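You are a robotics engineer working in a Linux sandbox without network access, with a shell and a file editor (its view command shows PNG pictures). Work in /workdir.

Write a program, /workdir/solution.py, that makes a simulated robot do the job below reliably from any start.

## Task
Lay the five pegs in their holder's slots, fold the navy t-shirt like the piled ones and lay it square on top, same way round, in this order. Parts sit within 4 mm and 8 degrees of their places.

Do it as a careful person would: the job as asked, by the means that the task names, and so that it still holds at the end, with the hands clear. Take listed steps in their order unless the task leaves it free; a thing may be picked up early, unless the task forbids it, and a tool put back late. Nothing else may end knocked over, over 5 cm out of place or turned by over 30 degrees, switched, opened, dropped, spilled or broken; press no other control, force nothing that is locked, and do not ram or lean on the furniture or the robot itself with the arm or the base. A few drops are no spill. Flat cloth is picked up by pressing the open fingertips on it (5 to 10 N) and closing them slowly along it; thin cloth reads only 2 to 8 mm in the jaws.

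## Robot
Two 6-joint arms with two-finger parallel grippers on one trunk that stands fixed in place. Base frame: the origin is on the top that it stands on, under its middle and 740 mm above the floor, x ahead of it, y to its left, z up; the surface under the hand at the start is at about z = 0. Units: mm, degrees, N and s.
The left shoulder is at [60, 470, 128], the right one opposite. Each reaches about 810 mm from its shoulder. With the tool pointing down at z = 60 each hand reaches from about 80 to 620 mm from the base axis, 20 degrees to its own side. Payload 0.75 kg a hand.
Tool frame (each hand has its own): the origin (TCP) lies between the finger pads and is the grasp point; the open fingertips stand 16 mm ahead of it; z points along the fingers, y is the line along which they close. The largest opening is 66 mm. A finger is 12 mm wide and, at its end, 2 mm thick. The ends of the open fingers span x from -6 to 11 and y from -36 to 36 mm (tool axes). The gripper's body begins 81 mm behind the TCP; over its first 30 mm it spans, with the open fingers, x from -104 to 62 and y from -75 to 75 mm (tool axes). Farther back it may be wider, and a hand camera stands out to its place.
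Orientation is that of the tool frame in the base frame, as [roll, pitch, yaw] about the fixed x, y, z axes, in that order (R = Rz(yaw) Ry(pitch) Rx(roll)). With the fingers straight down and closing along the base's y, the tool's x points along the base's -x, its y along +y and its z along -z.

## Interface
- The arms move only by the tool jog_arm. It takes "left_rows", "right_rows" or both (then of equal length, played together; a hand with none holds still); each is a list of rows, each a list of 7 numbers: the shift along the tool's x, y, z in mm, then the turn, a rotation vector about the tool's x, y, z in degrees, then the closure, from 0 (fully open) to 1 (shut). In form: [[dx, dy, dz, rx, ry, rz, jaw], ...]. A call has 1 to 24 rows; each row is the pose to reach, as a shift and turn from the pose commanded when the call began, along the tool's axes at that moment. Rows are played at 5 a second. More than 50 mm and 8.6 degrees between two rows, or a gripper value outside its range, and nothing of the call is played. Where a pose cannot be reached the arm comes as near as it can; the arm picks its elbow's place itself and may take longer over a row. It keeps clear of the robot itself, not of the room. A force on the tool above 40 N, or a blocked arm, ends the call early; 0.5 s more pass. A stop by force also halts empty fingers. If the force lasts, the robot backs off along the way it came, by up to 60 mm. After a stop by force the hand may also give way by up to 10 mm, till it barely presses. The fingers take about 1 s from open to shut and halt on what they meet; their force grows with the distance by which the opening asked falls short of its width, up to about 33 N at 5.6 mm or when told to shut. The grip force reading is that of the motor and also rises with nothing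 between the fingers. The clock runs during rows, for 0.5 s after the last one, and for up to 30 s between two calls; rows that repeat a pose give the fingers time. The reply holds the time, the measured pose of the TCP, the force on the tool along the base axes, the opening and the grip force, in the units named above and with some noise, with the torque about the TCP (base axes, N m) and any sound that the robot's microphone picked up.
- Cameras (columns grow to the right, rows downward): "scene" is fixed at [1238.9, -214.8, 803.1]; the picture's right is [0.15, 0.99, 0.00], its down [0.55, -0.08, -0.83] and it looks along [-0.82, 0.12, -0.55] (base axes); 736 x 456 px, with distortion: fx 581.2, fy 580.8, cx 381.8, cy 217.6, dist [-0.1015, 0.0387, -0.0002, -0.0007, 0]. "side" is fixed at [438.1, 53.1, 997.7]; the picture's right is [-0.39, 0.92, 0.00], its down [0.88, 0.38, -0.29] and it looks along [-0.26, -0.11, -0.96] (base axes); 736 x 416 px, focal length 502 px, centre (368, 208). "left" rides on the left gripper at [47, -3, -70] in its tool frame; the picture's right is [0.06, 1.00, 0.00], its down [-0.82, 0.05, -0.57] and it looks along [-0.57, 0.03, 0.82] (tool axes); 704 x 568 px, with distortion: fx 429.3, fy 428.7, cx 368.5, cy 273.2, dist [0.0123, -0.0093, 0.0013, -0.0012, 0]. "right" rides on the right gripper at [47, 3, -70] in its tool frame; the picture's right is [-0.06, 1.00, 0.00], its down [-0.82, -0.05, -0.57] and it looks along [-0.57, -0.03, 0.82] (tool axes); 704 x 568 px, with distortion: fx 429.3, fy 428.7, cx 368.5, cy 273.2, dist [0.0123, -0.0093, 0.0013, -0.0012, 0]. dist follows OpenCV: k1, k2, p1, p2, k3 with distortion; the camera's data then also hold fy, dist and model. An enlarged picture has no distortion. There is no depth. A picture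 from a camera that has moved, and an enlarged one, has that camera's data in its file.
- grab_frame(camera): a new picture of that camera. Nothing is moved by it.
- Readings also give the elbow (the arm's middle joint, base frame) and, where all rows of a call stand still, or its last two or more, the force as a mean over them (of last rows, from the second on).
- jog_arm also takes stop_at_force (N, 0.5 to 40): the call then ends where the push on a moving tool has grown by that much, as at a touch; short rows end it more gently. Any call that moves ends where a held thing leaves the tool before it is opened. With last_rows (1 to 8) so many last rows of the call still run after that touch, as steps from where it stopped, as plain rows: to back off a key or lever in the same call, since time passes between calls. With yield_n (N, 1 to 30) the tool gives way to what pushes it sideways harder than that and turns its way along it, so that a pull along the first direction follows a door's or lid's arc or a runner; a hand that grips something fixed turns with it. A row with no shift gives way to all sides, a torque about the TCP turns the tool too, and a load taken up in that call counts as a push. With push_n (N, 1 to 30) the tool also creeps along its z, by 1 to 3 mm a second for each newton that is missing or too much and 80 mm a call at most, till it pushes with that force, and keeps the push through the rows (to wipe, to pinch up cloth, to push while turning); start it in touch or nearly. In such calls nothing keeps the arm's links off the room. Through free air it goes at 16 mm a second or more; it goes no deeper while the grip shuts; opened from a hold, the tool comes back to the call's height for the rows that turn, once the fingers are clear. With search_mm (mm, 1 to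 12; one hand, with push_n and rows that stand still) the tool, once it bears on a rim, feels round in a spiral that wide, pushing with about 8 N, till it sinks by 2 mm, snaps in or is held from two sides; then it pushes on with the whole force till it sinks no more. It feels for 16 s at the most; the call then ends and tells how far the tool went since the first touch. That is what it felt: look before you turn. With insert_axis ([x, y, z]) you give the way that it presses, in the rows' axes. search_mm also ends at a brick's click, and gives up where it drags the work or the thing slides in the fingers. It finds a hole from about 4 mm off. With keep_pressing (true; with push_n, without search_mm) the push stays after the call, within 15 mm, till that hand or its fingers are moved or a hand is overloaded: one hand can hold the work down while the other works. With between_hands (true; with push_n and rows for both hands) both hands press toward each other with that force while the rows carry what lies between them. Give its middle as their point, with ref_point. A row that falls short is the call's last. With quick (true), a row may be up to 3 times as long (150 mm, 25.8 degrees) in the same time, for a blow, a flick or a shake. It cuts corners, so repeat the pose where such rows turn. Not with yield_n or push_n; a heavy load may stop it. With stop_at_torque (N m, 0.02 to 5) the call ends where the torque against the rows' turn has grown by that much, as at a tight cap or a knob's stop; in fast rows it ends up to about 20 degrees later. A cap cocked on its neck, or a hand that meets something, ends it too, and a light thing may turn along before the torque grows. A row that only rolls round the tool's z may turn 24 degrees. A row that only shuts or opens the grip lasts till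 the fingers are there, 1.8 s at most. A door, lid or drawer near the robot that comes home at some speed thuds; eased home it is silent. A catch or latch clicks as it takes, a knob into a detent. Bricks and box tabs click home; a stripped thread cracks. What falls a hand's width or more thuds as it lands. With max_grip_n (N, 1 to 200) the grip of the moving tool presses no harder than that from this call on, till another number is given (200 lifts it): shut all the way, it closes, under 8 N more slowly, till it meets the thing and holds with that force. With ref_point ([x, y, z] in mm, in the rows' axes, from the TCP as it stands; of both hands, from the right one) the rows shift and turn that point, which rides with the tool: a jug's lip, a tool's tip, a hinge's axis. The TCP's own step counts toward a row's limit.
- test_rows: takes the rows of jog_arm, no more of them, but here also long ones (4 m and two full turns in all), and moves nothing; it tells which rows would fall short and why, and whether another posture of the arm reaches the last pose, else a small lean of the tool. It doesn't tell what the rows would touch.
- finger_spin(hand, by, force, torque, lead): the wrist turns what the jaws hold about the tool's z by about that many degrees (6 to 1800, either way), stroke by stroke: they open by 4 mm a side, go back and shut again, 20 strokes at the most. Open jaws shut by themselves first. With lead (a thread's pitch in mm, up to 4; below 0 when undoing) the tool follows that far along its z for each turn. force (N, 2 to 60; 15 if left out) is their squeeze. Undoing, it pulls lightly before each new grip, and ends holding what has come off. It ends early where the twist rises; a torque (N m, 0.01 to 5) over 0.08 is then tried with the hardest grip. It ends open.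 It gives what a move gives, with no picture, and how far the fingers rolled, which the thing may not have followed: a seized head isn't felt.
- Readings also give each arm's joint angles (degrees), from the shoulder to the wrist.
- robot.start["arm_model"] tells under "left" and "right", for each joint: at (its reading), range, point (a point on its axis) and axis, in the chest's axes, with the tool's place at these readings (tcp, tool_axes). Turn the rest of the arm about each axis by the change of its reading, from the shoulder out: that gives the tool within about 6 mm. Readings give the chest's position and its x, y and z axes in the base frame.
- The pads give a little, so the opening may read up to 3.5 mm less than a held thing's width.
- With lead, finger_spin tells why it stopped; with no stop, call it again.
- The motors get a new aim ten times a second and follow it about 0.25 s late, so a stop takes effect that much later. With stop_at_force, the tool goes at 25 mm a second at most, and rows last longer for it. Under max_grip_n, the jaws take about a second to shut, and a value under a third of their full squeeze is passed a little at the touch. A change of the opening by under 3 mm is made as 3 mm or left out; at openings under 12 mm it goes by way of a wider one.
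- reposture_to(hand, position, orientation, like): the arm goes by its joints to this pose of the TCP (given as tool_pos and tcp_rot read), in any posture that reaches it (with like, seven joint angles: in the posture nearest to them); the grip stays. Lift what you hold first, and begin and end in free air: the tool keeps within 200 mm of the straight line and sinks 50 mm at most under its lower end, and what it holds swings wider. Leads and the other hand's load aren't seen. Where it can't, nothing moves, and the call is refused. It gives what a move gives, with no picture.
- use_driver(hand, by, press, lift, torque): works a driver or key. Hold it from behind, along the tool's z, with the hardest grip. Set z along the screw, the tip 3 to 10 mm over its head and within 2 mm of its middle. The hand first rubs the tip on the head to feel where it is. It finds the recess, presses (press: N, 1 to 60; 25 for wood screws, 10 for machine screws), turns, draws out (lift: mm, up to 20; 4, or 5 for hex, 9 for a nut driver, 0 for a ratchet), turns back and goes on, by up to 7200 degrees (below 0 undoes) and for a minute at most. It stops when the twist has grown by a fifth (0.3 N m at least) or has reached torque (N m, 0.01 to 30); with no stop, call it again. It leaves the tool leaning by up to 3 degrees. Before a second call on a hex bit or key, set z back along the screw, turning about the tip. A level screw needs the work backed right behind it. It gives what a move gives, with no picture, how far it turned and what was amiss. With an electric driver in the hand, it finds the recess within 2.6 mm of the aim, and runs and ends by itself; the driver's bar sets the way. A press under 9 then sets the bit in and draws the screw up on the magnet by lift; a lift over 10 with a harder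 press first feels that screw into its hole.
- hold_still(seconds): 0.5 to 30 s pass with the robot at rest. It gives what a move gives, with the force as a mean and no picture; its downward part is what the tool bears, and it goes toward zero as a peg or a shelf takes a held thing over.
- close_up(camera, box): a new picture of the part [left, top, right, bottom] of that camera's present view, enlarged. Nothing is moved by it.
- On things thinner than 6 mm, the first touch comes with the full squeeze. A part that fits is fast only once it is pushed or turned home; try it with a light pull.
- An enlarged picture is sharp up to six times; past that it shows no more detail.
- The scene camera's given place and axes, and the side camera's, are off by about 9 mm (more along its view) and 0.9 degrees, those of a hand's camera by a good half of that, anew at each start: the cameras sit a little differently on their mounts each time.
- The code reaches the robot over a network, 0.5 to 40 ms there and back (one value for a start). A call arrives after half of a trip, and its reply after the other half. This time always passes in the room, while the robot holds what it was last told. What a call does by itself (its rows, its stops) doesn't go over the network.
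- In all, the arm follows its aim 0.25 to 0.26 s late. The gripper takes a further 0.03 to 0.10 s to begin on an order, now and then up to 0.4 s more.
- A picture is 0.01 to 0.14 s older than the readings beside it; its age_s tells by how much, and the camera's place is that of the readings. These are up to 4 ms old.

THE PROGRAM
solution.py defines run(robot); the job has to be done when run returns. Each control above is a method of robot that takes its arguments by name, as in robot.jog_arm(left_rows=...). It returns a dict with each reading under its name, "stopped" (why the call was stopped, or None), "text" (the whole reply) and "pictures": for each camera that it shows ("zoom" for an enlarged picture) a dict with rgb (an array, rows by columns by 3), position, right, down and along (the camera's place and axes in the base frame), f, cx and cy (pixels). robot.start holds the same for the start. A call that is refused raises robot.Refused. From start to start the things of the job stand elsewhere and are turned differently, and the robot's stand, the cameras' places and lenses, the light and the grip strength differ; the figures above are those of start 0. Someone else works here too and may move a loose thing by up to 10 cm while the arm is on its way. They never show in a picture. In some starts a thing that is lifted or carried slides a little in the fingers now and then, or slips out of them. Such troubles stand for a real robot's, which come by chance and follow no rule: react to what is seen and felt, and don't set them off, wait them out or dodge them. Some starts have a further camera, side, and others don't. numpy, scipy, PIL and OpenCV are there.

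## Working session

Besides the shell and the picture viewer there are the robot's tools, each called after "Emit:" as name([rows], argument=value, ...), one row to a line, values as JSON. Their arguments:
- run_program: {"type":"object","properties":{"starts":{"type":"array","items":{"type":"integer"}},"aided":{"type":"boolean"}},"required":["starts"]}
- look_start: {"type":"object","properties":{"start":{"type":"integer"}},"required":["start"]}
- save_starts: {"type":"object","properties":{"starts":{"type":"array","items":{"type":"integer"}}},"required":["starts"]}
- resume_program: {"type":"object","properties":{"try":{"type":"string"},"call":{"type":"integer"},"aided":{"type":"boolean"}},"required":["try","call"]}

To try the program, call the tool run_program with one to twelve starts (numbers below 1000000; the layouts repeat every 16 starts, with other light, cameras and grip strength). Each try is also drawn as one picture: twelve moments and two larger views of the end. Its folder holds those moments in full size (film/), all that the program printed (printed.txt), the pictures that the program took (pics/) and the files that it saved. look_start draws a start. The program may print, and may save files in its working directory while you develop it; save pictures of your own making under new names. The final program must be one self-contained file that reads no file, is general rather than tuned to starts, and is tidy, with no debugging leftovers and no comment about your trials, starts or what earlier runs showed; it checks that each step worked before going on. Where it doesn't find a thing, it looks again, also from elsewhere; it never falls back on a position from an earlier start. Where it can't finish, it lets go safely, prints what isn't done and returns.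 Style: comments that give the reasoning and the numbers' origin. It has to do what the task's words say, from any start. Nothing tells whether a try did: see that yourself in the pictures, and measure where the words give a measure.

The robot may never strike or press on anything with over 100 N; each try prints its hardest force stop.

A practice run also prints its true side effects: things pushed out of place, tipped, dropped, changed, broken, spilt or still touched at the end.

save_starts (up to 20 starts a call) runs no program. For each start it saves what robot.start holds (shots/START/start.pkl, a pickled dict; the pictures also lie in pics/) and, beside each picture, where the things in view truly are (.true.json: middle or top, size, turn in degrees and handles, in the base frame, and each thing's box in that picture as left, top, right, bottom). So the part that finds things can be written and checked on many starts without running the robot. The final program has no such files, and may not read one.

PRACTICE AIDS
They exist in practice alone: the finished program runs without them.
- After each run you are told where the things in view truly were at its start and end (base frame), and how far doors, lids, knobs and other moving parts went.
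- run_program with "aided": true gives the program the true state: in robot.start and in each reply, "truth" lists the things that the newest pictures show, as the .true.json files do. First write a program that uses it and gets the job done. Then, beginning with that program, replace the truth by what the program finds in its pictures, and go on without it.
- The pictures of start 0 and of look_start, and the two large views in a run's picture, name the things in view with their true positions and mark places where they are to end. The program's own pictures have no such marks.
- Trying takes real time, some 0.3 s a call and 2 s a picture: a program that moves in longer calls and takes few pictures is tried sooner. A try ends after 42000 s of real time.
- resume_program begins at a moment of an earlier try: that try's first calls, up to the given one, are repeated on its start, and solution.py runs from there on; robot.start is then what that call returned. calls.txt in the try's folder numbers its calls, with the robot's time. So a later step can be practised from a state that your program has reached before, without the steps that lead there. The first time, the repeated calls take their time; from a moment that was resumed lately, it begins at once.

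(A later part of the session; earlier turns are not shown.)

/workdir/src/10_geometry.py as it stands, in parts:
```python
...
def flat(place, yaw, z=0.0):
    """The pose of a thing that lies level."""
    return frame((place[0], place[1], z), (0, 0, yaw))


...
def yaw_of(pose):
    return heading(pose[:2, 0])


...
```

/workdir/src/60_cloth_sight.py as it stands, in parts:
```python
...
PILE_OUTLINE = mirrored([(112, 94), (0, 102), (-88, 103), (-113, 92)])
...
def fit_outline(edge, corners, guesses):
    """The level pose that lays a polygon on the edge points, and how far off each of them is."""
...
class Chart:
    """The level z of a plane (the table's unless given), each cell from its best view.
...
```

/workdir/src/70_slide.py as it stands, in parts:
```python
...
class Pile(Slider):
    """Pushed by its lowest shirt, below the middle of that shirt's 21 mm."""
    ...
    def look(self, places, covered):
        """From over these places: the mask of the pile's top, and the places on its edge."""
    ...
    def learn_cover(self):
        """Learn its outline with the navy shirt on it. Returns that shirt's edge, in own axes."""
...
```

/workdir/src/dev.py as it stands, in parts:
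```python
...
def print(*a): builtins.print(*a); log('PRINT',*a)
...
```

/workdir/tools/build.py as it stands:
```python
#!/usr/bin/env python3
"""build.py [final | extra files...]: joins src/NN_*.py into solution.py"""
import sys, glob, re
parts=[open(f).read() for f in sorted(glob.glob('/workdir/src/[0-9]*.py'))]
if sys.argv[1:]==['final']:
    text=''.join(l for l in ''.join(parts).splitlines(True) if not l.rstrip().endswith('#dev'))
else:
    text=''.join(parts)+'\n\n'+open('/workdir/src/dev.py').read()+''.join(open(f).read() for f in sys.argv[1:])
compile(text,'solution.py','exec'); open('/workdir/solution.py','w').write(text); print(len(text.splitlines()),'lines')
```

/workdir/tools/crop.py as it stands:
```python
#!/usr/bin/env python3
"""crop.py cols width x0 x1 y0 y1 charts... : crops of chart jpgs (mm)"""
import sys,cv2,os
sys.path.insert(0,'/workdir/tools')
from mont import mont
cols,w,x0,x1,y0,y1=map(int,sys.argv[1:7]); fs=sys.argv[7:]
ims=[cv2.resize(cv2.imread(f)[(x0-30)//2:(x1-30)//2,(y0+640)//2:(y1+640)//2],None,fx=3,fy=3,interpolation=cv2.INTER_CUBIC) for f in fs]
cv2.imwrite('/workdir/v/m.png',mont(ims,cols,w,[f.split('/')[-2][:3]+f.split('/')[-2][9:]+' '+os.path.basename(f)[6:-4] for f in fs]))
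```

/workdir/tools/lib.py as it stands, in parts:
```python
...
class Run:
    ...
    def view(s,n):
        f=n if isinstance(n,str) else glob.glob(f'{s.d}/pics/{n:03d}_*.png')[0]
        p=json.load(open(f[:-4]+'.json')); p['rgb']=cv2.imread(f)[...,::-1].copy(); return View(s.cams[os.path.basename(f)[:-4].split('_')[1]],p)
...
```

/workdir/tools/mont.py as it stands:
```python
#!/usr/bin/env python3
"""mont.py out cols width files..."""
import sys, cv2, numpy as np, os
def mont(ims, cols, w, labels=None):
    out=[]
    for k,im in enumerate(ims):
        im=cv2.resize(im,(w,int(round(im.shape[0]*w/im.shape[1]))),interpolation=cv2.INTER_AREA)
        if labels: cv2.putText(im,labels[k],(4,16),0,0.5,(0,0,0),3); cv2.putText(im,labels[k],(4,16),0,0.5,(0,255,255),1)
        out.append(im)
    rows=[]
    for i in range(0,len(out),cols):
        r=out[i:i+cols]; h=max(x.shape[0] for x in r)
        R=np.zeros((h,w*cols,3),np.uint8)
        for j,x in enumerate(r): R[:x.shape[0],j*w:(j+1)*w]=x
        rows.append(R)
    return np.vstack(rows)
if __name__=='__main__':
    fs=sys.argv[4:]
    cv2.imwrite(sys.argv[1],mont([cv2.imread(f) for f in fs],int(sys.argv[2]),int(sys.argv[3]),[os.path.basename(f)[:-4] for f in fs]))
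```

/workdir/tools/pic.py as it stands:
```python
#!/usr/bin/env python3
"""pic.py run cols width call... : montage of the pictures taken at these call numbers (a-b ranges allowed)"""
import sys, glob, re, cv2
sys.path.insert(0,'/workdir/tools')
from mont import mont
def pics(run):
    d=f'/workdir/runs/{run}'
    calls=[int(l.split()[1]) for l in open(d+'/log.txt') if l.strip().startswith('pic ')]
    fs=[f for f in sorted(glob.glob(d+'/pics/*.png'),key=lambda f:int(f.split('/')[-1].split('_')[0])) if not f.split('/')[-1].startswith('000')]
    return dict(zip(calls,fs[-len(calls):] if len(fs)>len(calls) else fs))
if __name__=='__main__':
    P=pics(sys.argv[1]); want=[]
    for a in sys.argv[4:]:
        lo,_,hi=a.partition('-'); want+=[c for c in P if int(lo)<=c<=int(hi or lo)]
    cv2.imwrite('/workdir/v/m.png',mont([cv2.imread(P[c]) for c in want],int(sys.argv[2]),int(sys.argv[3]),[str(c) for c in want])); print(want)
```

```bash
cd /workdir && cat tools/lib.py | head -40; cat > tools/t_floor.py <<'EOF'
exec(open('/workdir/tools/lib.py').read())
from pic import pics
import re,glob
def log_chart(*a): pass
def log(*a): pass
for run in sorted(glob.glob('/workdir/runs/06[89]_*')):
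    name=os.path.basename(run); L=open(run+'/log.txt').read().split('\n')
    P=pics(name)
    if not P: print(name,'no pics'); continue
    r=Run(name,'room')
    front,right=[map(float,l.split()[1:3]) for l in L if l.startswith('table')][0]
    T=(Chart.PLACES[...,0]<=front)&(Chart.PLACES[...,1]>=right)
    class C:
        left=r.cams['left'].arm; hands=None; queue=[]
        def view_from(s,arm,st): return s.queue.pop(0)
        def rest_step(s,arm): return None
    c=C(); pile=Pile(c,T); last=[]
    print(name,front)
    for l in L:
        m=re.match(r'    pic (\d+) left',l)
        if m: last.append(int(m[1]))
        if l.startswith('  pile'):
            if last[-1] not in P: print('missing'); continue
            c.queue=[r.view(P[last[-1]])]; cov=pile.cover is not None
            top,edge,_=pile.look([np.array([350,500.])],cov); middle=Chart.PLACES[top].mean(0)
            pose,misses=fit_outline(edge,pile.cover if cov else PILE_OUTLINE,[flat(middle,y) for y in(-30,0,30)]); pile.pose=pose
            print(l.ljust(52),'->',pose[:2,3].round(),round(yaw_of(pose),1),np.percentile(misses,[50,80,95]).round(1),len(edge))
        if l.startswith('STACK'):
            c.queue=[r.view(P[k]) for k in last[-2:]]; pile.learn_cover(); print('  cover',pile.cover.min(0),pile.cover.max(0))
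EOF
python3 tools/t_floor.py
```

```text
import sys, glob, pickle, json, time, os
sys.path.insert(0,'/workdir/tools')
from mont import mont
exec(''.join(open(f).read() for f in sorted(glob.glob('/workdir/src/[0-8]*.py'))))
np.set_printoptions(precision=1,suppress=True,linewidth=200)
log=print
_d=open('/workdir/src/dev.py').read(); exec(_d[_d.index('def chart_picture'):_d.index('def log_chart')])
def log_chart(*a): pass
class Run:
    def __init__(s,d,state='state'):
        s.d=f'/workdir/runs/{d}'; s.st=pickle.load(open(f'{s.d}/{state}.pkl' if '/' not in state else f'/workdir/runs/{state}.pkl','rb')); start=pickle.load(open('/workdir/shots/0/start.pkl','rb')); s.cams={}
        for n,c in s.st['cams'].items():
            arm=None
            if n!='scene': arm=Arm(n,start); arm.__dict__.update(s.st['arms'][n])
            cam=s.cams[n]=Camera(n,arm); cam.errors[:]=c['errors']; cam.wood_samples=c['wood_samples']; cam.fingers=c['fingers']
    def files(s,cam=''): return sorted(glob.glob(f'{s.d}/pics/*{cam}.png'))
    def view(s,n):
        f=n if isinstance(n,str) else glob.glob(f'{s.d}/pics/{n:03d}_*.png')[0]
        p=json.load(open(f[:-4]+'.json')); p['rgb']=cv2.imread(f)[...,::-1].copy(); return View(s.cams[os.path.basename(f)[:-4].split('_')[1]],p)
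def rectify(v,pose,z,half=(60,100),res=6):
    g=np.stack(np.meshgrid(np.arange(-half[1],half[1],1/res),np.arange(-half[0],half[0],1/res)),-1)[...,::-1]
    return v.sample(v.rgb[...,::-1],carry(pose,at_height(g,z))).clip(0,255).astype('u1')
068_start27 no pics
068_start36 no pics
068_start37 no pics
068_start40 no pics
069_start28 572.0
  pile [348.  583.1] -20.0 [1.5 2.7 4. ]             -> [348. 583.] -20.0 [1.5 2.7 4. ] 161
  pile [348.5 582.8] -20.3 [1.2 2.3 4.8]             -> [348. 583.] -20.3 [1.2 2.3 4.8] 154
  pile [409.3 560.8] -17.0 [1.2 2.3 5.1]             -> [409. 561.] -16.8 [1.1 2.5 5. ] 149
  pile [337.4 301. ] -12.1 [1.4 2.6 5. ]             -> [337. 301.] -12.1 [1.4 2.6 5. ] 164
  cover [-120.3 -114.9] [129.1 111.3]
  pile [334.7 302.4] -12.2 [3.1 4.6 6.2]             -> [335. 302.] -12.2 [3.1 4.6 6.2] 171
  pile [401.3 570.3] -14.6 [ 4.9 20.2 74.7]          -> [394. 571.] -15.2 [3.  5.2 6.9] 169
  pile [344.7 587.5] -13.7 [3.1 4.9 6.2]             -> [345. 588.] -13.7 [3.1 4.9 6.2] 162
069_start31 584.0
  pile [319.3 620. ] 31.1 [1.5 3.  6.4]              -> [319. 620.] 31.1 [1.5 3.  6.4] 160
  pile [319.5 619.9] 31.3 [1.4 2.8 5.7]              -> [319. 620.] 31.3 [1.4 2.8 5.7] 158
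  pile [392.6 263. ] -7.8 [1.3 2.7 4.3]              -> [393. 263.] -7.8 [1.3 2.7 4.3] 147
  pile [391.9 245.5] -6.6 [1.5 2.8 4.5]              -> [392. 245.] -6.6 [1.5 2.8 4.5] 149
  cover [-127.4 -117.6] [127.5 104.8]
  pile [393.3 234.3] -11.7 [ 7.2 34.2 67.6]          -> [395. 245.] -5.0 [3.1 5.3 7.3] 146
  pile [363.7 495.4] 9.5 [ 7.4 20.  62.9]            -> [369. 509.] 18.9 [3.1 6.2 8.1] 182
  pile [322.5 601.4] 21.6 [ 6.  17.5 64.5]           -> [325. 617.] 29.5 [3.3 6.2 8.4] 169
  pile [313.6 615.7] 20.1 [ 6.2 18.  64.7]           -> [317. 632.] 28.2 [3.3 5.8 8.4] 168
  pile [305.2 631.2] 17.9 [ 5.6 18.7 65.9]           -> [309. 647.] 26.2 [3.  5.5 8.2] 168
  pile [296.8 647.6] 16.1 [ 5.6 19.4 65.3]           -> [302. 664.] 24.6 [2.8 6.1 9.1] 168
  pile [318.  601.1] 27.7 [ 7.2 18.4 62.9]           -> [318. 617.] 35.8 [3.3 6.4 9.4] 170
  pile [316.7 603.1] 27.7 [ 6.  19.7 63.5]           -> [318. 620.] 36.0 [3.4 6.  8.5] 163
069_start32 560.0
  pile [411.7 509.8] 3.0 [1.3 2.7 4.9]               -> [412. 510.] 3.0 [1.3 2.7 4.9] 163
069_start33 564.0
  pile [393.8 604.4] -3.8 [1.4 2.8 5.4]              -> [394. 604.] -3.8 [1.4 2.8 5.4] 156
  pile [393.9 603.3] -4.7 [1.  2.1 4.3]              -> [394. 603.] -4.7 [1.  2.1 4.3] 165
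  pile [332.8 307.3] -16.8 [1.1 2.5 4.8]             -> [333. 307.] -16.8 [1.1 2.5 4.8] 155
  cover [-128.6 -110.2] [132.1 110.4]
  pile [330.7 309.5] -16.5 [2.6 4.6 8.8]             -> [331. 309.] -16.5 [2.6 4.6 8.8] 177
  pile [359.9 400.4] -20.2 [2.5 5.2 9.7]             -> [360. 400.] -20.2 [2.5 5.2 9.7] 178
  pile [393.8 517.5] -8.5 [ 2.9 10.6 54. ]           -> [388. 519.] -8.4 [2.2 4.7 8.3] 179
  pile [402.1 597.5] -7.0 [ 2.3  9.8 48.8]           -> [397. 599.] -6.9 [2.3 4.1 7.9] 181
069_start35 562.0
  pile [309.6 543.2] -8.1 [1.9 3.  5.7]              -> [310. 543.] -8.1 [1.9 3.  5.7] 168
  pile [309.6 543.2] -9.0 [1.3 2.6 5.1]              -> [310. 543.] -9.0 [1.3 2.6 5.1] 167
  pile [309.  501.6] 4.4 [1.2 2.1 3.4]               -> [309. 502.] 4.4 [1.2 2.1 3.4] 130
  pile [316.8 449.1] 2.2 [1.4 2.2 3.8]               -> [317. 449.] 2.2 [1.4 2.2 3.8] 137
  pile [323.1 409.9] 3.5 [1.7 2.8 3.8]               -> [323. 410.] 3.5 [1.7 2.8 3.8] 123
  pile [327.6 305.4] -3.6 [1.4 2.7 4.9]              -> [328. 305.] -3.6 [1.4 2.7 4.9] 153
  pile [327.6 271.1] 1.6 [1.1 2.1 5.1]               -> [328. 271.] 1.6 [1.1 2.1 5.1] 166
  pile [329.  251.1] 5.4 [1.  2.4 4.9]               -> [329. 251.] 5.4 [1.  2.4 4.9] 172
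  cover [-129.2 -115.1] [118.4 118.8]
  pile [329.  250.4] 5.2 [ 2.3  4.5 14.9]            -> [329. 250.] 5.2 [ 2.3  4.5 14.9] 175
  pile [306.3 484.4] 1.6 [ 3.8  8.7 15.1]            -> [306. 484.] 1.6 [ 3.8  8.7 15.1] 138
  pile [325.6 532.1] -13.8 [ 2.6  5.5 16.9]          -> [326. 532.] -13.8 [ 2.6  5.5 16.9] 193
  pile [314.9 533.6] -13.2 [ 3.1  6.2 16.8]          -> [315. 534.] -13.2 [ 3.1  6.2 16.8] 197
069_start38 564.0
  pile [369.3 622.6] 12.7 [1.6 2.9 5. ]              -> [369. 623.] 12.7 [1.6 2.9 5. ] 169
  pile [369.3 622.2] 12.4 [1.4 2.7 5. ]              -> [369. 622.] 12.4 [1.4 2.7 5. ] 158
  pile [348.2 309.5] -19.6 [1.3 2.8 4.7]             -> [348. 309.] -19.6 [1.3 2.8 4.7] 164
  cover [-134.1 -110.9] [123.3 112.5]
  pile [348.5 309.7] -19.7 [2.2 5.1 6.7]             -> [349. 310.] -19.7 [2.2 5.1 6.7] 198
  pile [375.2 369.8] -17.7 [  6.7  45.7 102.4]       -> [368. 371.] -20.0 [2.2 4.9 6.2] 192
  pile [381.4 488.7] 1.2 [2.4 5.3 7.9]               -> [381. 489.] 1.2 [2.4 5.3 7.9] 205
  pile [370.3 625. ] 5.4 [2.4 3.9 6. ]               -> [370. 625.] 5.4 [2.4 3.9 6. ] 204
```

```bash
cd /workdir && python3 tools/build.py && python3 tools/lint.py
```

```text
2481 lines
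```

Emit:
run_program(starts=[48,50,55,41,42,45])

```text
start 48: the program ran to its end; ended at 742 s after 441 calls; force stops 0; side effects: none; picture: runs/070_start48/film.png
truly, at the start (base frame, mm): peg holder middle [325.0, -342.0, 8.0], turned -177.0 degrees; line peg middle [430.0, 59.0, 8.0], turned 112.0 degrees; line peg middle [368.0, -62.0, 8.0], turned 111.0 degrees; line peg middle [438.0, -167.0, 8.0], turned -122.0 degrees; line peg middle [212.0, 54.0, 8.0], turned -133.0 degrees; line peg middle [240.0, -16.0, 8.0], turned 10.0 degrees; navy t-shirt middle [371.0, 252.0, 26.0], its own corners (two of the hem, then the upper outer ends) [[427.0, 272.0, 6.0], [398.0, 227.0, 2.0], [363.0, 286.0, 1.0], [363.0, 106.0, 7.0]], the middle of its top edge [329.0, 216.0, 2.0], 20% lying open; piled t-shirt middle [412.0, 508.0, 31.0], turned 94.0 degrees; piled t-shirt middle [399.0, 513.0, 10.0], turned 91.0 degrees
truly, at the end (base frame, mm): peg holder middle [331.0, -344.0, 8.0], turned -177.0 degrees; line peg middle [327.0, -278.0, 14.0], turned 3.0 degrees; line peg middle [333.0, -376.0, 14.0], turned 6.0 degrees; line peg middle [335.0, -410.0, 14.0], turned -178.0 degrees; line peg middle [329.0, -311.0, 14.0], turned -176.0 degrees; line peg middle [332.0, -344.0, 14.0], turned 3.0 degrees; navy t-shirt middle [421.0, 494.0, 56.0], its own corners (two of the hem, then the upper outer ends) [[320.0, 438.0, 56.0], [324.0, 541.0, 55.0], [384.0, 477.0, 46.0], [382.0, 528.0, 53.0]], the middle of its top edge [292.0, 493.0, 38.0], 27% lying open; piled t-shirt middle [413.0, 495.0, 31.0], turned 93.0 degrees; piled t-shirt middle [402.0, 498.0, 10.0], turned 90.0 degrees
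All done.

start 50: the program ran to its end; ended at 1365 s after 778 calls; force stops 0; side effects: none; picture: runs/070_start50/film.png
truly, at the start (base frame, mm): peg holder middle [372.0, -128.0, 8.0], turned -8.0 degrees; line peg middle [491.0, -22.0, 8.0], turned -139.0 degrees; line peg middle [487.0, 121.0, 8.0], turned 126.0 degrees; line peg middle [197.0, -183.0, 8.0], turned 113.0 degrees; line peg middle [384.0, 21.0, 8.0], turned -39.0 degrees; line peg middle [238.0, 124.0, 8.0], turned 122.0 degrees; navy t-shirt middle [327.0, 300.0, 26.0], its own corners (two of the hem, then the upper outer ends) [[382.0, 324.0, 6.0], [356.0, 276.0, 2.0], [317.0, 333.0, 1.0], [331.0, 154.0, 7.0]], the middle of its top edge [288.0, 261.0, 2.0], 20% lying open
truly, at the end (base frame, mm): peg holder middle [362.0, -119.0, 8.0], turned -11.0 degrees; line peg middle [367.0, -88.0, 14.0], turned 173.0 degrees; line peg middle [357.0, -150.0, 14.0], turned -6.0 degrees; line peg middle [362.0, -121.0, 14.0], turned -12.0 degrees; line peg middle [373.0, -55.0, 14.0], turned -14.0 degrees; line peg middle [351.0, -183.0, 14.0], turned -8.0 degrees; navy t-shirt middle [309.0, 591.0, 55.0], its own corners (two of the hem, then the upper outer ends) [[216.0, 505.0, 47.0], [194.0, 643.0, 53.0], [277.0, 561.0, 46.0], [247.0, 614.0, 57.0]], the middle of its top edge [185.0, 582.0, 43.0], 28% lying open; piled t-shirt middle [303.0, 588.0, 31.0], turned 102.0 degrees; piled t-shirt middle [292.0, 582.0, 10.0], turned 100.0 degrees
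Pegs: the fingers hold no peg
Shirt: the shirt hangs rolled up
Shirt: the shirt hangs rolled up
Shirt: the shirt hangs rolled up
Shirt: the shirt lies face up
All done.

start 55: the program ran to its end; ended at 747 s after 444 calls; force stops 0; side effects: none; picture: runs/070_start55/film.png
truly, at the start (base frame, mm): peg holder middle [289.0, -337.0, 8.0], turned 85.0 degrees; line peg middle [304.0, -9.0, 8.0], turned 173.0 degrees; line peg middle [426.0, -42.0, 8.0], turned 137.0 degrees; line peg middle [165.0, -25.0, 8.0], turned -169.0 degrees; line peg middle [497.0, 52.0, 8.0], turned 84.0 degrees; line peg middle [389.0, -223.0, 8.0], turned -65.0 degrees; navy t-shirt middle [309.0, 256.0, 26.0], its own corners (two of the hem, then the upper outer ends) [[366.0, 273.0, 6.0], [335.0, 230.0, 2.0], [303.0, 291.0, 1.0], [295.0, 111.0, 7.0]], the middle of its top edge [265.0, 222.0, 2.0], 20% lying open
truly, at the end (base frame, mm): peg holder middle [289.0, -338.0, 8.0], turned 86.0 degrees; line peg middle [289.0, -338.0, 14.0], turned -94.0 degrees; line peg middle [326.0, -341.0, 14.0], turned 82.0 degrees; line peg middle [256.0, -335.0, 14.0], turned -94.0 degrees; line peg middle [221.0, -334.0, 14.0], turned 85.0 degrees; line peg middle [357.0, -343.0, 14.0], turned -94.0 degrees; navy t-shirt middle [382.0, 539.0, 55.0], its own corners (two of the hem, then the upper outer ends) [[253.0, 484.0, 48.0], [321.0, 636.0, 48.0], [332.0, 535.0, 46.0], [339.0, 586.0, 51.0]], the middle of its top edge [261.0, 571.0, 33.0], 29% lying open; piled t-shirt middle [382.0, 541.0, 31.0], turned 72.0 degrees; piled t-shirt middle [374.0, 547.0, 10.0], turned 70.0 degrees
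All done.

start 41: the program ran to its end; ended at 1642 s after 958 calls; force stops 0; side effects: none; picture: runs/070_start41/film.png
truly, at the start (base frame, mm): peg holder middle [435.0, -227.0, 8.0], turned 77.0 degrees; line peg middle [440.0, -27.0, 8.0], turned 169.0 degrees; line peg middle [316.0, 37.0, 8.0], turned 3.0 degrees; line peg middle [439.0, -100.0, 8.0], turned 128.0 degrees; line peg middle [163.0, -22.0, 8.0], turned 127.0 degrees; line peg middle [260.0, -193.0, 8.0], turned -90.0 degrees; navy t-shirt middle [373.0, 273.0, 26.0], its own corners (two of the hem, then the upper outer ends) [[427.0, 298.0, 6.0], [403.0, 250.0, 2.0], [362.0, 306.0, 1.0], [379.0, 127.0, 7.0]], the middle of its top edge [334.0, 233.0, 2.0], 20% lying open
truly, at the end (base frame, mm): peg holder middle [435.0, -231.0, 8.0], turned 76.0 degrees; line peg middle [369.0, -216.0, 14.0], turned 76.0 degrees; line peg middle [435.0, -230.0, 14.0], turned 75.0 degrees; line peg middle [466.0, -238.0, 14.0], turned 77.0 degrees; line peg middle [403.0, -223.0, 14.0], turned 76.0 degrees; line peg middle [499.0, -248.0, 14.0], turned -105.0 degrees; navy t-shirt middle [210.0, 9.0, 10.0], its own corners (two of the hem, then the upper outer ends) [[337.0, 145.0, 7.0], [139.0, 292.0, 17.0], [324.0, 36.0, 1.0], [251.0, -213.0, 7.0]], the middle of its top edge [207.0, -184.0, 2.0], 49% lying open; piled t-shirt middle [358.0, 594.0, 31.0], turned 90.0 degrees; piled t-shirt middle [349.0, 602.0, 10.0], turned 88.0 degrees
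Shirt: the shirt hangs rolled up
Shirt: the shirt hangs rolled up
Shirt: the shirt hangs rolled up
Shirt: the shirt does not lie flat
Shirt: the shirt hangs rolled up
Shirt: the shirt's sides are not folded straight
Shirt: the shirt hangs rolled up
Shirt: the shirt hangs rolled up
Shirt: the shirt is not folded square
Shirt: the shirt hangs rolled up
Not done: folding and stacking the shirt

start 42: the program ran to its end; ended at 792 s after 463 calls; force stops 0; side effects: none; picture: runs/070_start42/film.png
truly, at the start (base frame, mm): peg holder middle [342.0, -311.0, 8.0], turned -73.0 degrees; line peg middle [424.0, 0.0, 8.0], turned 163.0 degrees; line peg middle [276.0, 25.0, 8.0], turned 81.0 degrees; line peg middle [312.0, -83.0, 8.0], turned 47.0 degrees; line peg middle [507.0, -131.0, 8.0], turned 138.0 degrees; line peg middle [460.0, 128.0, 8.0], turned 84.0 degrees; navy t-shirt middle [294.0, 239.0, 26.0], its own corners (two of the hem, then the upper outer ends) [[349.0, 263.0, 6.0], [323.0, 216.0, 2.0], [284.0, 272.0, 1.0], [299.0, 93.0, 7.0]], the middle of its top edge [255.0, 199.0, 2.0], 20% lying open
truly, at the end (base frame, mm): peg holder middle [345.0, -312.0, 8.0], turned -74.0 degrees; line peg middle [377.0, -304.0, 14.0], turned 106.0 degrees; line peg middle [345.0, -313.0, 14.0], turned 106.0 degrees; line peg middle [410.0, -295.0, 14.0], turned 106.0 degrees; line peg middle [282.0, -331.0, 14.0], turned -72.0 degrees; line peg middle [315.0, -321.0, 14.0], turned 105.0 degrees; navy t-shirt middle [308.0, 627.0, 55.0], its own corners (two of the hem, then the upper outer ends) [[210.0, 538.0, 48.0], [211.0, 680.0, 51.0], [244.0, 593.0, 46.0], [254.0, 664.0, 56.0]], the middle of its top edge [191.0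, 598.0, 38.0], 27% lying open; piled t-shirt middle [313.0, 621.0, 31.0], turned 97.0 degrees; piled t-shirt middle [309.0, 616.0, 10.0], turned 94.0 degrees
All done.

start 45: the program ran to its end; ended at 909 s after 527 calls; force stops 0; side effects: none; picture: runs/070_start45/film.png
truly, at the start (base frame, mm): peg holder middle [410.0, -444.0, 8.0], turned -91.0 degrees; line peg middle [470.0, -299.0, 8.0], turned -68.0 degrees; line peg middle [342.0, -141.0, 8.0], turned -179.0 degrees; line peg middle [146.0, -336.0, 8.0], turned -119.0 degrees; line peg middle [267.0, -189.0, 8.0], turned -172.0 degrees; line peg middle [309.0, -278.0, 8.0], turned 62.0 degrees; navy t-shirt middle [318.0, 49.0, 26.0], its own corners (two of the hem, then the upper outer ends) [[368.0, 82.0, 6.0], [351.0, 31.0, 2.0], [302.0, 80.0, 1.0], [346.0, -94.0, 7.0]], the middle of its top edge [286.0, 4.0, 2.0], 20% lying open; piled t-shirt middle [351.0, 345.0, 31.0], turned 104.0 degrees; piled t-shirt middle [337.0, 344.0, 10.0], turned 101.0 degrees
truly, at the end (base frame, mm): peg holder middle [410.0, -450.0, 8.0], turned -90.0 degrees; line peg middle [478.0, -452.0, 14.0], turned 90.0 degrees; line peg middle [342.0, -452.0, 14.0], turned 89.0 degrees; line peg middle [410.0, -451.0, 14.0], turned 90.0 degrees; line peg middle [377.0, -451.0, 14.0], turned 90.0 degrees; line peg middle [444.0, -451.0, 14.0], turned 90.0 degrees; navy t-shirt middle [378.0, 339.0, 56.0], its own corners (two of the hem, then the upper outer ends) [[272.0, 271.0, 48.0], [255.0, 402.0, 48.0], [361.0, 320.0, 53.0], [342.0, 360.0, 54.0]], the middle of its top edge [267.0, 311.0, 54.0], 27% lying open; piled t-shirt middle [366.0, 343.0, 31.0], turned 102.0 degrees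; piled t-shirt middle [350.0, 338.0, 10.0], turned 100.0 degrees
Shirt: the shirt hangs rolled up
Shirt: the shirt does not lie flat
All done.
```

```bash
cd /workdir; grep -v "^    " runs/070_start41/log.txt | sed -n '/table/,$p' | grep -v "friction\|SAVED\|slide holder\|DONE room" | cut -c1-170
```

```text
table 568.0 -524.0
  stroke 2 [ 402.3 -365.8] 76
  pile [362.  593.6] -0.2 [1.5 2.8 4.6]
  corner right [391.7 125.3] [390.9 129.4] 
  pinch [('right', 1.9, array([386. , 162.9,  12.5]), array([0. , 6.9]), 38)]
  length 570.0 
  corner left [330. -10.] [364.7 -17.3] 
  pinch [('left', 3.2, array([387.3, -38.2,   6.9]), array([ 3.3, -4.2]), 24)]
  chord 448.43776970048634
  span 463.33841102813216 dict_values([33.87112579423015, 30.7904631776377])
HANG 247 [207.5 -15.9] 
HANG 254 [195.6 -10.4] 
  loose end 396.4375 112.3125 
PRINT Shirt: the shirt hangs rolled up
==== DONE bad t 336.7 w 651
  corner left [398.4 100.8] [398.6 100.2] 
  pinch [('left', 3.4, array([378.1, 104.3,   5.6]), array([ 4.1, -1.7]), 24)]
  length 570.0 
  corner right [330.  10.] [368.   53.5] 
  pinch [('right', 5.0, array([352.9,  71.9,   7.7]), array([0.9, 3.9]), 24)]
  chord 415.9218899110338
  span 483.2543003684292 dict_values([20.958103995058057, 23.787595636512744])
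HANG 102 [115.5 -33. ] 
  loose end 358.1818181818182 -5.2727272727272725 
PRINT Shirt: the shirt hangs rolled up
==== DONE bad t 407.4 w 1115
  corner left [362.9  12.9] [364.9  10.9] 
  pinch [('left', 3.5, array([349.1,  19.8,   8. ]), array([ 3.1, -2.2]), 24)]
  length 448.0 
  corner right [330.  10.] [299.2 -88.8] 
  corner right [299.2 -88.8] [299.5 -90.9] 
  pinch [('right', 5.0, array([314.8, -62.5,   6.3]), array([4.8, 1.5]), 24)]
  chord 442.2808275714871
  span 477.5738213838174 dict_values([18.131813223888788, 32.2943653922938])
HANG 129 [147.7 150. ] 
  loose end 410.25 124.91666666666667 
PRINT Shirt: the shirt hangs rolled up
==== DONE bad t 478.4 w 1528
  corner left [412.2 128.7] [412.2 124.4] 
  pinch [('left', 3.4, array([393.3, 122.2,   5.9]), array([ 5.3, -1.8]), 24)]
  length 570.0 
  corner right [330.  10.] [378.4  55.7] 
  corner right [378.4  55.7] [374.6  55.4] 
  pinch [('right', 4.6, array([374.7,  70.1,  11.1]), array([2.7, 4.1]), 24)]
  chord 416.4975076745088
  span 485.0 dict_values([19.05336704615276, 14.75673706469649])
HANG 312 [ 71.5 147. ] 
  corner left [210. 165.] [196.  157.1] 
  pinch [('left', 3.0, array([225.1, 147.8,   5.6]), array([ 5.1, -4.2]), 24)]
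  span 482.7105157478853 dict_values([30.53274718741821, 14.75673706469649])
HANG 210 [ 61.7 100.4] 
  loose end 470.5833333333333 127.5 
  corner left [460. 120.] [468.9 141.9] 
  pinch [('left', 3.8, array([449. , 132.4,   5.6]), array([ 5. , -1.6]), 24)]
  span 485.0 dict_values([21.983898908370197, 14.75673706469649])
HANG 335 [65.8 95.8] 
  corner right [ 210. -165.] [ 199.  -168.3] 
  pinch [('right', 3.8, array([ 226.5, -157.9,    5.9]), array([2.5, 4.1]), 24)]
  span 476.5564047439299 dict_values([21.983898908370197, 29.459696347699953])
HANG 243 [ 79.4 -99. ] 
HANG 235 [ 63.2 -92.8] 
  loose end 478.69565217391306 -128.95652173913044 
  corner right [ 460. -120.] [ 479.6 -138.7] 
  pinch [('right', 4.5, array([ 456.3, -128.9,    6.7]), array([2.3, 3.1]), 24)]
  span 480.67173629439884 dict_values([21.983898908370197, 25.34436479723094])
HANG 329 [ 42.3 144.2] 
LAID 
  pinch [('left', 7.2, array([414. ,  87.9,   8.4]), array([ 5. , -3.1]), 30), ('right', 3.8, array([410.7, -85.4,  10.6]), array([1.7, 5.6]), 30)]
  cuffs 380.61538461538464 dict_values([array([414. ,  87.9]), array([410.7, -85.4])]) 560.0
DRAWN 
CHECK [558.9   1. ] -0.1 [ 3.7 27.7 63.2 85.7] 
PRINT Shirt: the shirt does not lie flat
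==== DONE bad t 669.8 w 3067
  corner right [ 457.3 -244.7] [ 457.3 -244.7] 
  pinch [('right', 3.8, array([ 441. , -222.3,    5.5]), array([-1. ,  3.7]), 24)]
  length 570.0 
  corner left [330. -10.] [292.7 -41.3] 
  pinch [('left', 6.7, array([290.5, -67.7,   6.2]), array([-3.5, -3.7]), 24)]
  chord 422.09263582128534
  span 473.75682790346394 dict_values([27.751172573437678, 26.491999523098364])
HANG 206 [137.2 165.8] 
  loose end 358.7 192.6 
PRINT Shirt: the shirt hangs rolled up
==== DONE bad t 745.9 w 3505
  corner left [368.3 205.3] [368.8 204.1] 
  pinch [('left', 4.2, array([345.4, 202.8,   5.7]), array([ 3.4, -1.2]), 24)]
  length 558.0 
  corner right [330.  10.] [303.   49.2] 
  pinch [('right', 4.5, array([311.5,  69.4,   7.5]), array([-0.5,  1.4]), 24)]
  chord 417.38932127163827
  span 482.67018986552455 dict_values([23.390646262866937, 21.939163871608535])
HANG 324 [  83.8 -138.9] 
  corner left [210. 165.] [216.5 167.8] 
  pinch [('left', 3.2, array([246.1, 155.9,   5.7]), array([ 4.1, -4.1]), 24)]
  span 474.17175992777726 dict_values([31.889076200614216, 21.939163871608535])
HANG 170 [ 99.6 110.9] 
  loose end 466.4 107.2 
  corner left [460. 120.] [466.9 115.9] 
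  pinch [('left', 4.8, array([444.9, 109.2,   5.8]), array([ 2.9, -2.8]), 24)]
  span 483.06810361503 dict_values([22.992732513361446, 21.939163871608535])
HANG 319 [ 71.4 144.7] 
  corner right [ 210. -165.] [ 198.5 -169.8] 
  pinch [('right', 3.0, array([ 224.3, -159.9,    5.5]), array([0.3, 2.1]), 24)]
  span 477.3886612736575 dict_values([22.992732513361446, 27.61860621298106])
HANG 236 [ 84.3 -72.9] 
HANG 221 [  61.8 -120. ] 
  loose end 476.69565217391306 -118.17391304347827 
  corner right [ 460. -120.] [ 477.2 -131.2] 
  pinch [('right', 5.0, array([ 454.5, -124.2,    6.5]), array([2.5, 3.8]), 24)]
  span 481.2449115873401 dict_values([22.992732513361446, 23.762355899298466])
HANG 327 [ 41.5 149.3] 
LAID 
  pinch [('left', 4.5, array([423.3,  88.1,   6.1]), array([ 2.3, -2.9]), 30), ('right', 1.9, array([408.5, -87.3,   7.9]), array([3.5, 3.7]), 30)]
  cuffs 364.0 dict_values([array([423.3,  88.1]), array([408.5, -87.3])]) 560.0
DRAWN 
CHECK [564.1  -0.8] -0.5 [ 1.7  3.6  5.  13.1] 
FACE left [542.1 167.4 235.9] 0.0053601265
FACE right [ 540.7 -163.7  245.3] 0.014834404
==== DONE spread t 927.1 w 4701
  hem corner [-466.1  173. ]
  pinch [('left', 2.1, array([102.6, 166.3,   5.5]), array([-2.8, -1.2]), 24)]
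  hem corner [-466.1 -175.1]
  pinch [('right', 3.0, array([  96.1, -159.3,    4.8]), array([-6.5,  4.2]), 24)]
  cuffs dict_values([array([-117.3,  262. ]), array([-119.5, -258.3])]) dict_values([array([-145. ,  252.2]), array([-147.9, -254.7])]) 
  pinch [('right', 2.2, array([ 411.9, -234.2,    5.7]), array([3.8, 7.5]), 24)]
  pinch [('left', 3.5, array([419.1, 233.9,   5.5]), array([ 3.9, -6.3]), 24)]
CHECK [553.8   9.9] 1.5 [ 6.8 10.2 14.1 23.9] 
PRINT Shirt: the shirt's sides are not folded straight
==== DONE bad t 1017.7 w 5135
  corner right [460.8 -88.3] [457.8 -88.2] 
  pinch [('right', 3.0, array([459.7, -75. ,   9.3]), array([1.7, 1. ]), 24)]
  length 430.0 
  corner left [330. -10.] [359.4  -3.8] 
  pinch [('left', 3.4, array([363.8, -18.3,   4.8]), array([ 3.8, -4.3]), 24)]
  chord 369.5626577584325
  length 570.0 
  corner right [330.  10.] [330.9  53.1] 
  pinch [('right', 2.9, array([330.7,  67.6,   7. ]), array([0.7, 1.6]), 24)]
  chord 418.7818876015933
  span 485.0 dict_values([14.550148171081617, 15.211406382814861])
HANG 122 [71.4 22. ] 
  loose end 452.3636363636364 24.363636363636363 
  corner left [460. 120.] [449.5  34.5] 
  corner left [449.5  34.5] [449.8  34.5] 
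  pinch [('left', 3.5, array([430.4,  31.7,   8.2]), array([ 2.4, -2.3]), 24)]
  span 485.0 dict_values([14.550148171081617, 19.545270738584502])
HANG 238 [ 52.  -93.8] 
HANG 258 [  31.6 -104. ] 
  loose end 456.14814814814815 0.14814814814814814 
  corner left [460. 120.] [400.3 -65.3] 
  corner left [400.3 -65.3] [400.9 -64.1] 
  pinch [('left', 3.4, array([378.2, -69.5,   6.6]), array([ 2.2, -3.5]), 24)]
  span 485.0 dict_values([14.550148171081617, 23.296549728753902])
HANG 224 [145.6 178.8] 
  loose end 416.2857142857143 175.14285714285714 
PRINT Shirt: the shirt hangs rolled up
==== DONE bad t 1156.7 w 6060
  corner left [438.5 173. ] [438.5 173. ] 
  pinch [('left', 4.3, array([419.7, 184. ,   7.1]), array([ 5.7, -0. ]), 24)]
  length 500.0 
  corner right [330.  10.] [304.4  15.3] 
  pinch [('right', 5.4, array([300.5,  35.7,   5.9]), array([2.5, 3.7]), 24)]
  chord 441.9561896963473
  span 485.0 dict_values([21.791677743330002, 20.811021639261046])
HANG 137 [137.4 -48. ] 
  loose end 372.6 -30.0 
PRINT Shirt: the shirt hangs rolled up
==== DONE bad t 1226.0 w 6275
  corner left [374.4 -29.8] [374.6 -30. ] 
  pinch [('left', 4.2, array([353.7, -26.4,   5.6]), array([ 3.7, -4.4]), 24)]
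  length 570.0 
  corner right [330.  10.] [292.6  19.2] 
  pinch [('right', 4.8, array([294. ,  61.6,   7.4]), array([2. , 3.6]), 24)]
  chord 423.3644375039969
  span 464.46580461008307 dict_values([21.177185387304554, 42.35701000261235])
HANG 337 [ 53.7 128. ] 
  corner left [210. 165.] [182.4 143.8] 
  pinch [('left', 5.8, array([213.2, 140.1,   5.3]), array([ 5.2, -3.9]), 24)]
  span 454.6115829029326 dict_values([31.031407094455083, 42.35701000261235])
HANG 129 [105.5 103.7] 
  loose end 476.61538461538464 110.3076923076923 
  corner left [460. 120.] [479.2 115.2] 
  pinch [('left', 3.4, array([457.9, 108.9,   6.6]), array([ 3.9, -1.1]), 24)]
  span 463.41283433800237 dict_values([22.230155659385282, 42.35701000261235])
HANG 331 [  39.7 -164. ] 
  corner right [ 210. -165.] [ 195.1 -156.2] 
  pinch [('right', 6.1, array([ 222.7, -145. ,    5.6]), array([2.7, 3. ]), 24)]
  span 475.9810885725018 dict_values([22.230155659385282, 29.788755768112942])
HANG 199 [  67.4 -136. ] 
  loose end 484.3636363636364 -130.36363636363637 
  corner right [ 460. -120.] [ 484.3 -141.5] 
  pinch [('right', 3.8, array([ 460.8, -129.7,    6.1]), array([0.8, 2.3]), 24)]
  span 479.4605343904295 dict_values([22.230155659385282, 26.309309950185234])
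HANG 318 [  63.4 -114.9] 
LAID 
  pinch [('left', 3.4, array([416.6,  89.3,   6. ]), array([ 3.6, -1.7]), 30), ('right', 3.8, array([419.9, -86.6,   6.5]), array([2.9, 4.4]), 30)]
  cuffs 351.0 dict_values([array([416.6,  89.3]), array([419.9, -86.6])]) 560.0
DRAWN 
CHECK [564.   -4.5] -0.4 [1.4 4.5 6.  8.8] 
FACE left [541.  164.1 237.8] 0.007519245
FACE right [ 541.4 -170.5  246.5] 0.011266708
==== DONE spread t 1404.2 w 7545
  hem corner [-466.1  173.6]
  pinch [('left', 3.0, array([101.2, 162.8,   4.9]), array([-3.8, -0.8]), 24)]
  hem corner [-466.1 -174.4]
  pinch [('right', 2.7, array([  98.8, -167.1,    5. ]), array([-4.1,  0.3]), 24)]
  cuffs dict_values([array([-117.1,  261.9]), array([-122. , -262.8])]) dict_values([array([-158.8,  245.3]), array([-158.3, -256.5])]) 
  pinch [('right', 3.4, array([ 401.9, -240.2,    5.3]), array([3.7, 7.2]), 24)]
  pinch [('left', 2.6, array([404.3, 224.5,   5.6]), array([ 3.6, -4.8]), 24)]
CHECK [546.4  -6.9] -1.2 [ 4.5  7.6 10.2 20.5] 
==== DONE sides t 1473.3 w 7872
  pinch [('left', 2.9, array([114. ,  58.5,   7.7]), array([ 2.1, -5.9]), 28), ('right', 1.8, array([ 71.1, -62.7,   9.8]), array([1.2, 7.1]), 28)]
  pinch [('right', 3.4, array([ 70. , -65.1,   8.1]), array([0.1, 4.6]), 28)]
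  held dict_values([array([-433.5,   55.8]), array([-475.1,  -68.1])])
CHECK [544.4 -19.5] -5.8 [ 3.3  7.9 15.3 21.5] 
PRINT Shirt: the shirt is not folded square
==== DONE bad t 1516.0 w 8144
  corner right [ 483.8 -118.5] [ 471.1 -116.8] 
  pinch [('right', 7.2, array([ 476.6, -101.9,   10.4]), array([2.6, 4.1]), 24)]
  length 564.0 
  corner left [330. -10.] [270.  -51.2] 
  corner left [270.  -51.2] [268.9 -51.1] 
  pinch [('left', 3.2, array([272.1, -67.4,   5.1]), array([ 2.1, -5.4]), 24)]
  chord 425.3397891869446
  span 485.0 dict_values([15.864111345789249, 16.637819531704935])
HANG 279 [175.7  90. ] 
  corner left [210. 165.] [430.6 221.6] 
  corner left [430.6 221.6] [431.2 224.6] 
  pinch [('left', 4.5, array([459.8, 200.6,   7.2]), array([ 5.8, -1.4]), 24)]
  span 474.80995730294524 dict_values([15.864111345789249, 37.32593135126554])
HANG 253 [173.4  19.6] 
HANG 221 [169.5  23. ] 
  loose end 344.2857142857143 25.142857142857142 
PRINT Shirt: the shirt hangs rolled up
==== DONE bad t 1606.9 w 8733
  stroke 0 [ 433.8 -234.8] 77
  slot 0 0.81 [36.5 -1.  -1.9] [-39.3   2.8   2. ]
  slot 1 0.77 [-38.1   1.    0.2] [37.9  1.7  1.6]
  slot 2 0.79 [-37.8   0.8   0.2] [38.2 -0.5  1.5]
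  slot 3 0.84 [-38.   -1.   -0.1] [38.  -2.3  0.6]
  slot 4 0.85 [-39.2  -0.6   1. ] [36.8 -1.4  2. ]
filled [np.True_, np.True_, np.True_, np.True_, np.True_] [ 436.5 -231.2    0. ] 76.4 
PRINT Not done: folding and stacking the shirt
```

```bash
cd /workdir && R=runs/070_start41; awk '/^    pic/{last=$2} /^(LAID|DRAWN|CHECK|  cuffs dict)/{print last, substr($0,1,60)}' $R/log.txt; F=$(awk '/^    pic/{last=$2} /^(LAID|DRAWN|CHECK|  cuffs dict)/{print last}' $R/log.txt | while read c; do ls $R/chart_${c}_*.jpg | tail -1; done); python3 tools/crop.py 5 380 30 650 -320 320 $F
```

```text
378 LAID 
388 DRAWN 
396 CHECK [558.9   1. ] -0.1 [ 3.7 27.7 63.2 85.7] 
528 LAID 
538 DRAWN 
546 CHECK [564.1  -0.8] -0.5 [ 1.7  3.6  5.  13.1] 
570   cuffs dict_values([array([-117.3,  262. ]), array([-119.5,
588 CHECK [553.8   9.9] 1.5 [ 6.8 10.2 14.1 23.9] 
802 LAID 
812 DRAWN 
820 CHECK [564.   -4.5] -0.4 [1.4 4.5 6.  8.8] 
844   cuffs dict_values([array([-117.1,  261.9]), array([-122. ,
862 CHECK [546.4  -6.9] -1.2 [ 4.5  7.6 10.2 20.5] 
877 CHECK [544.4 -19.5] -5.8 [ 3.3  7.9 15.3 21.5] 
```

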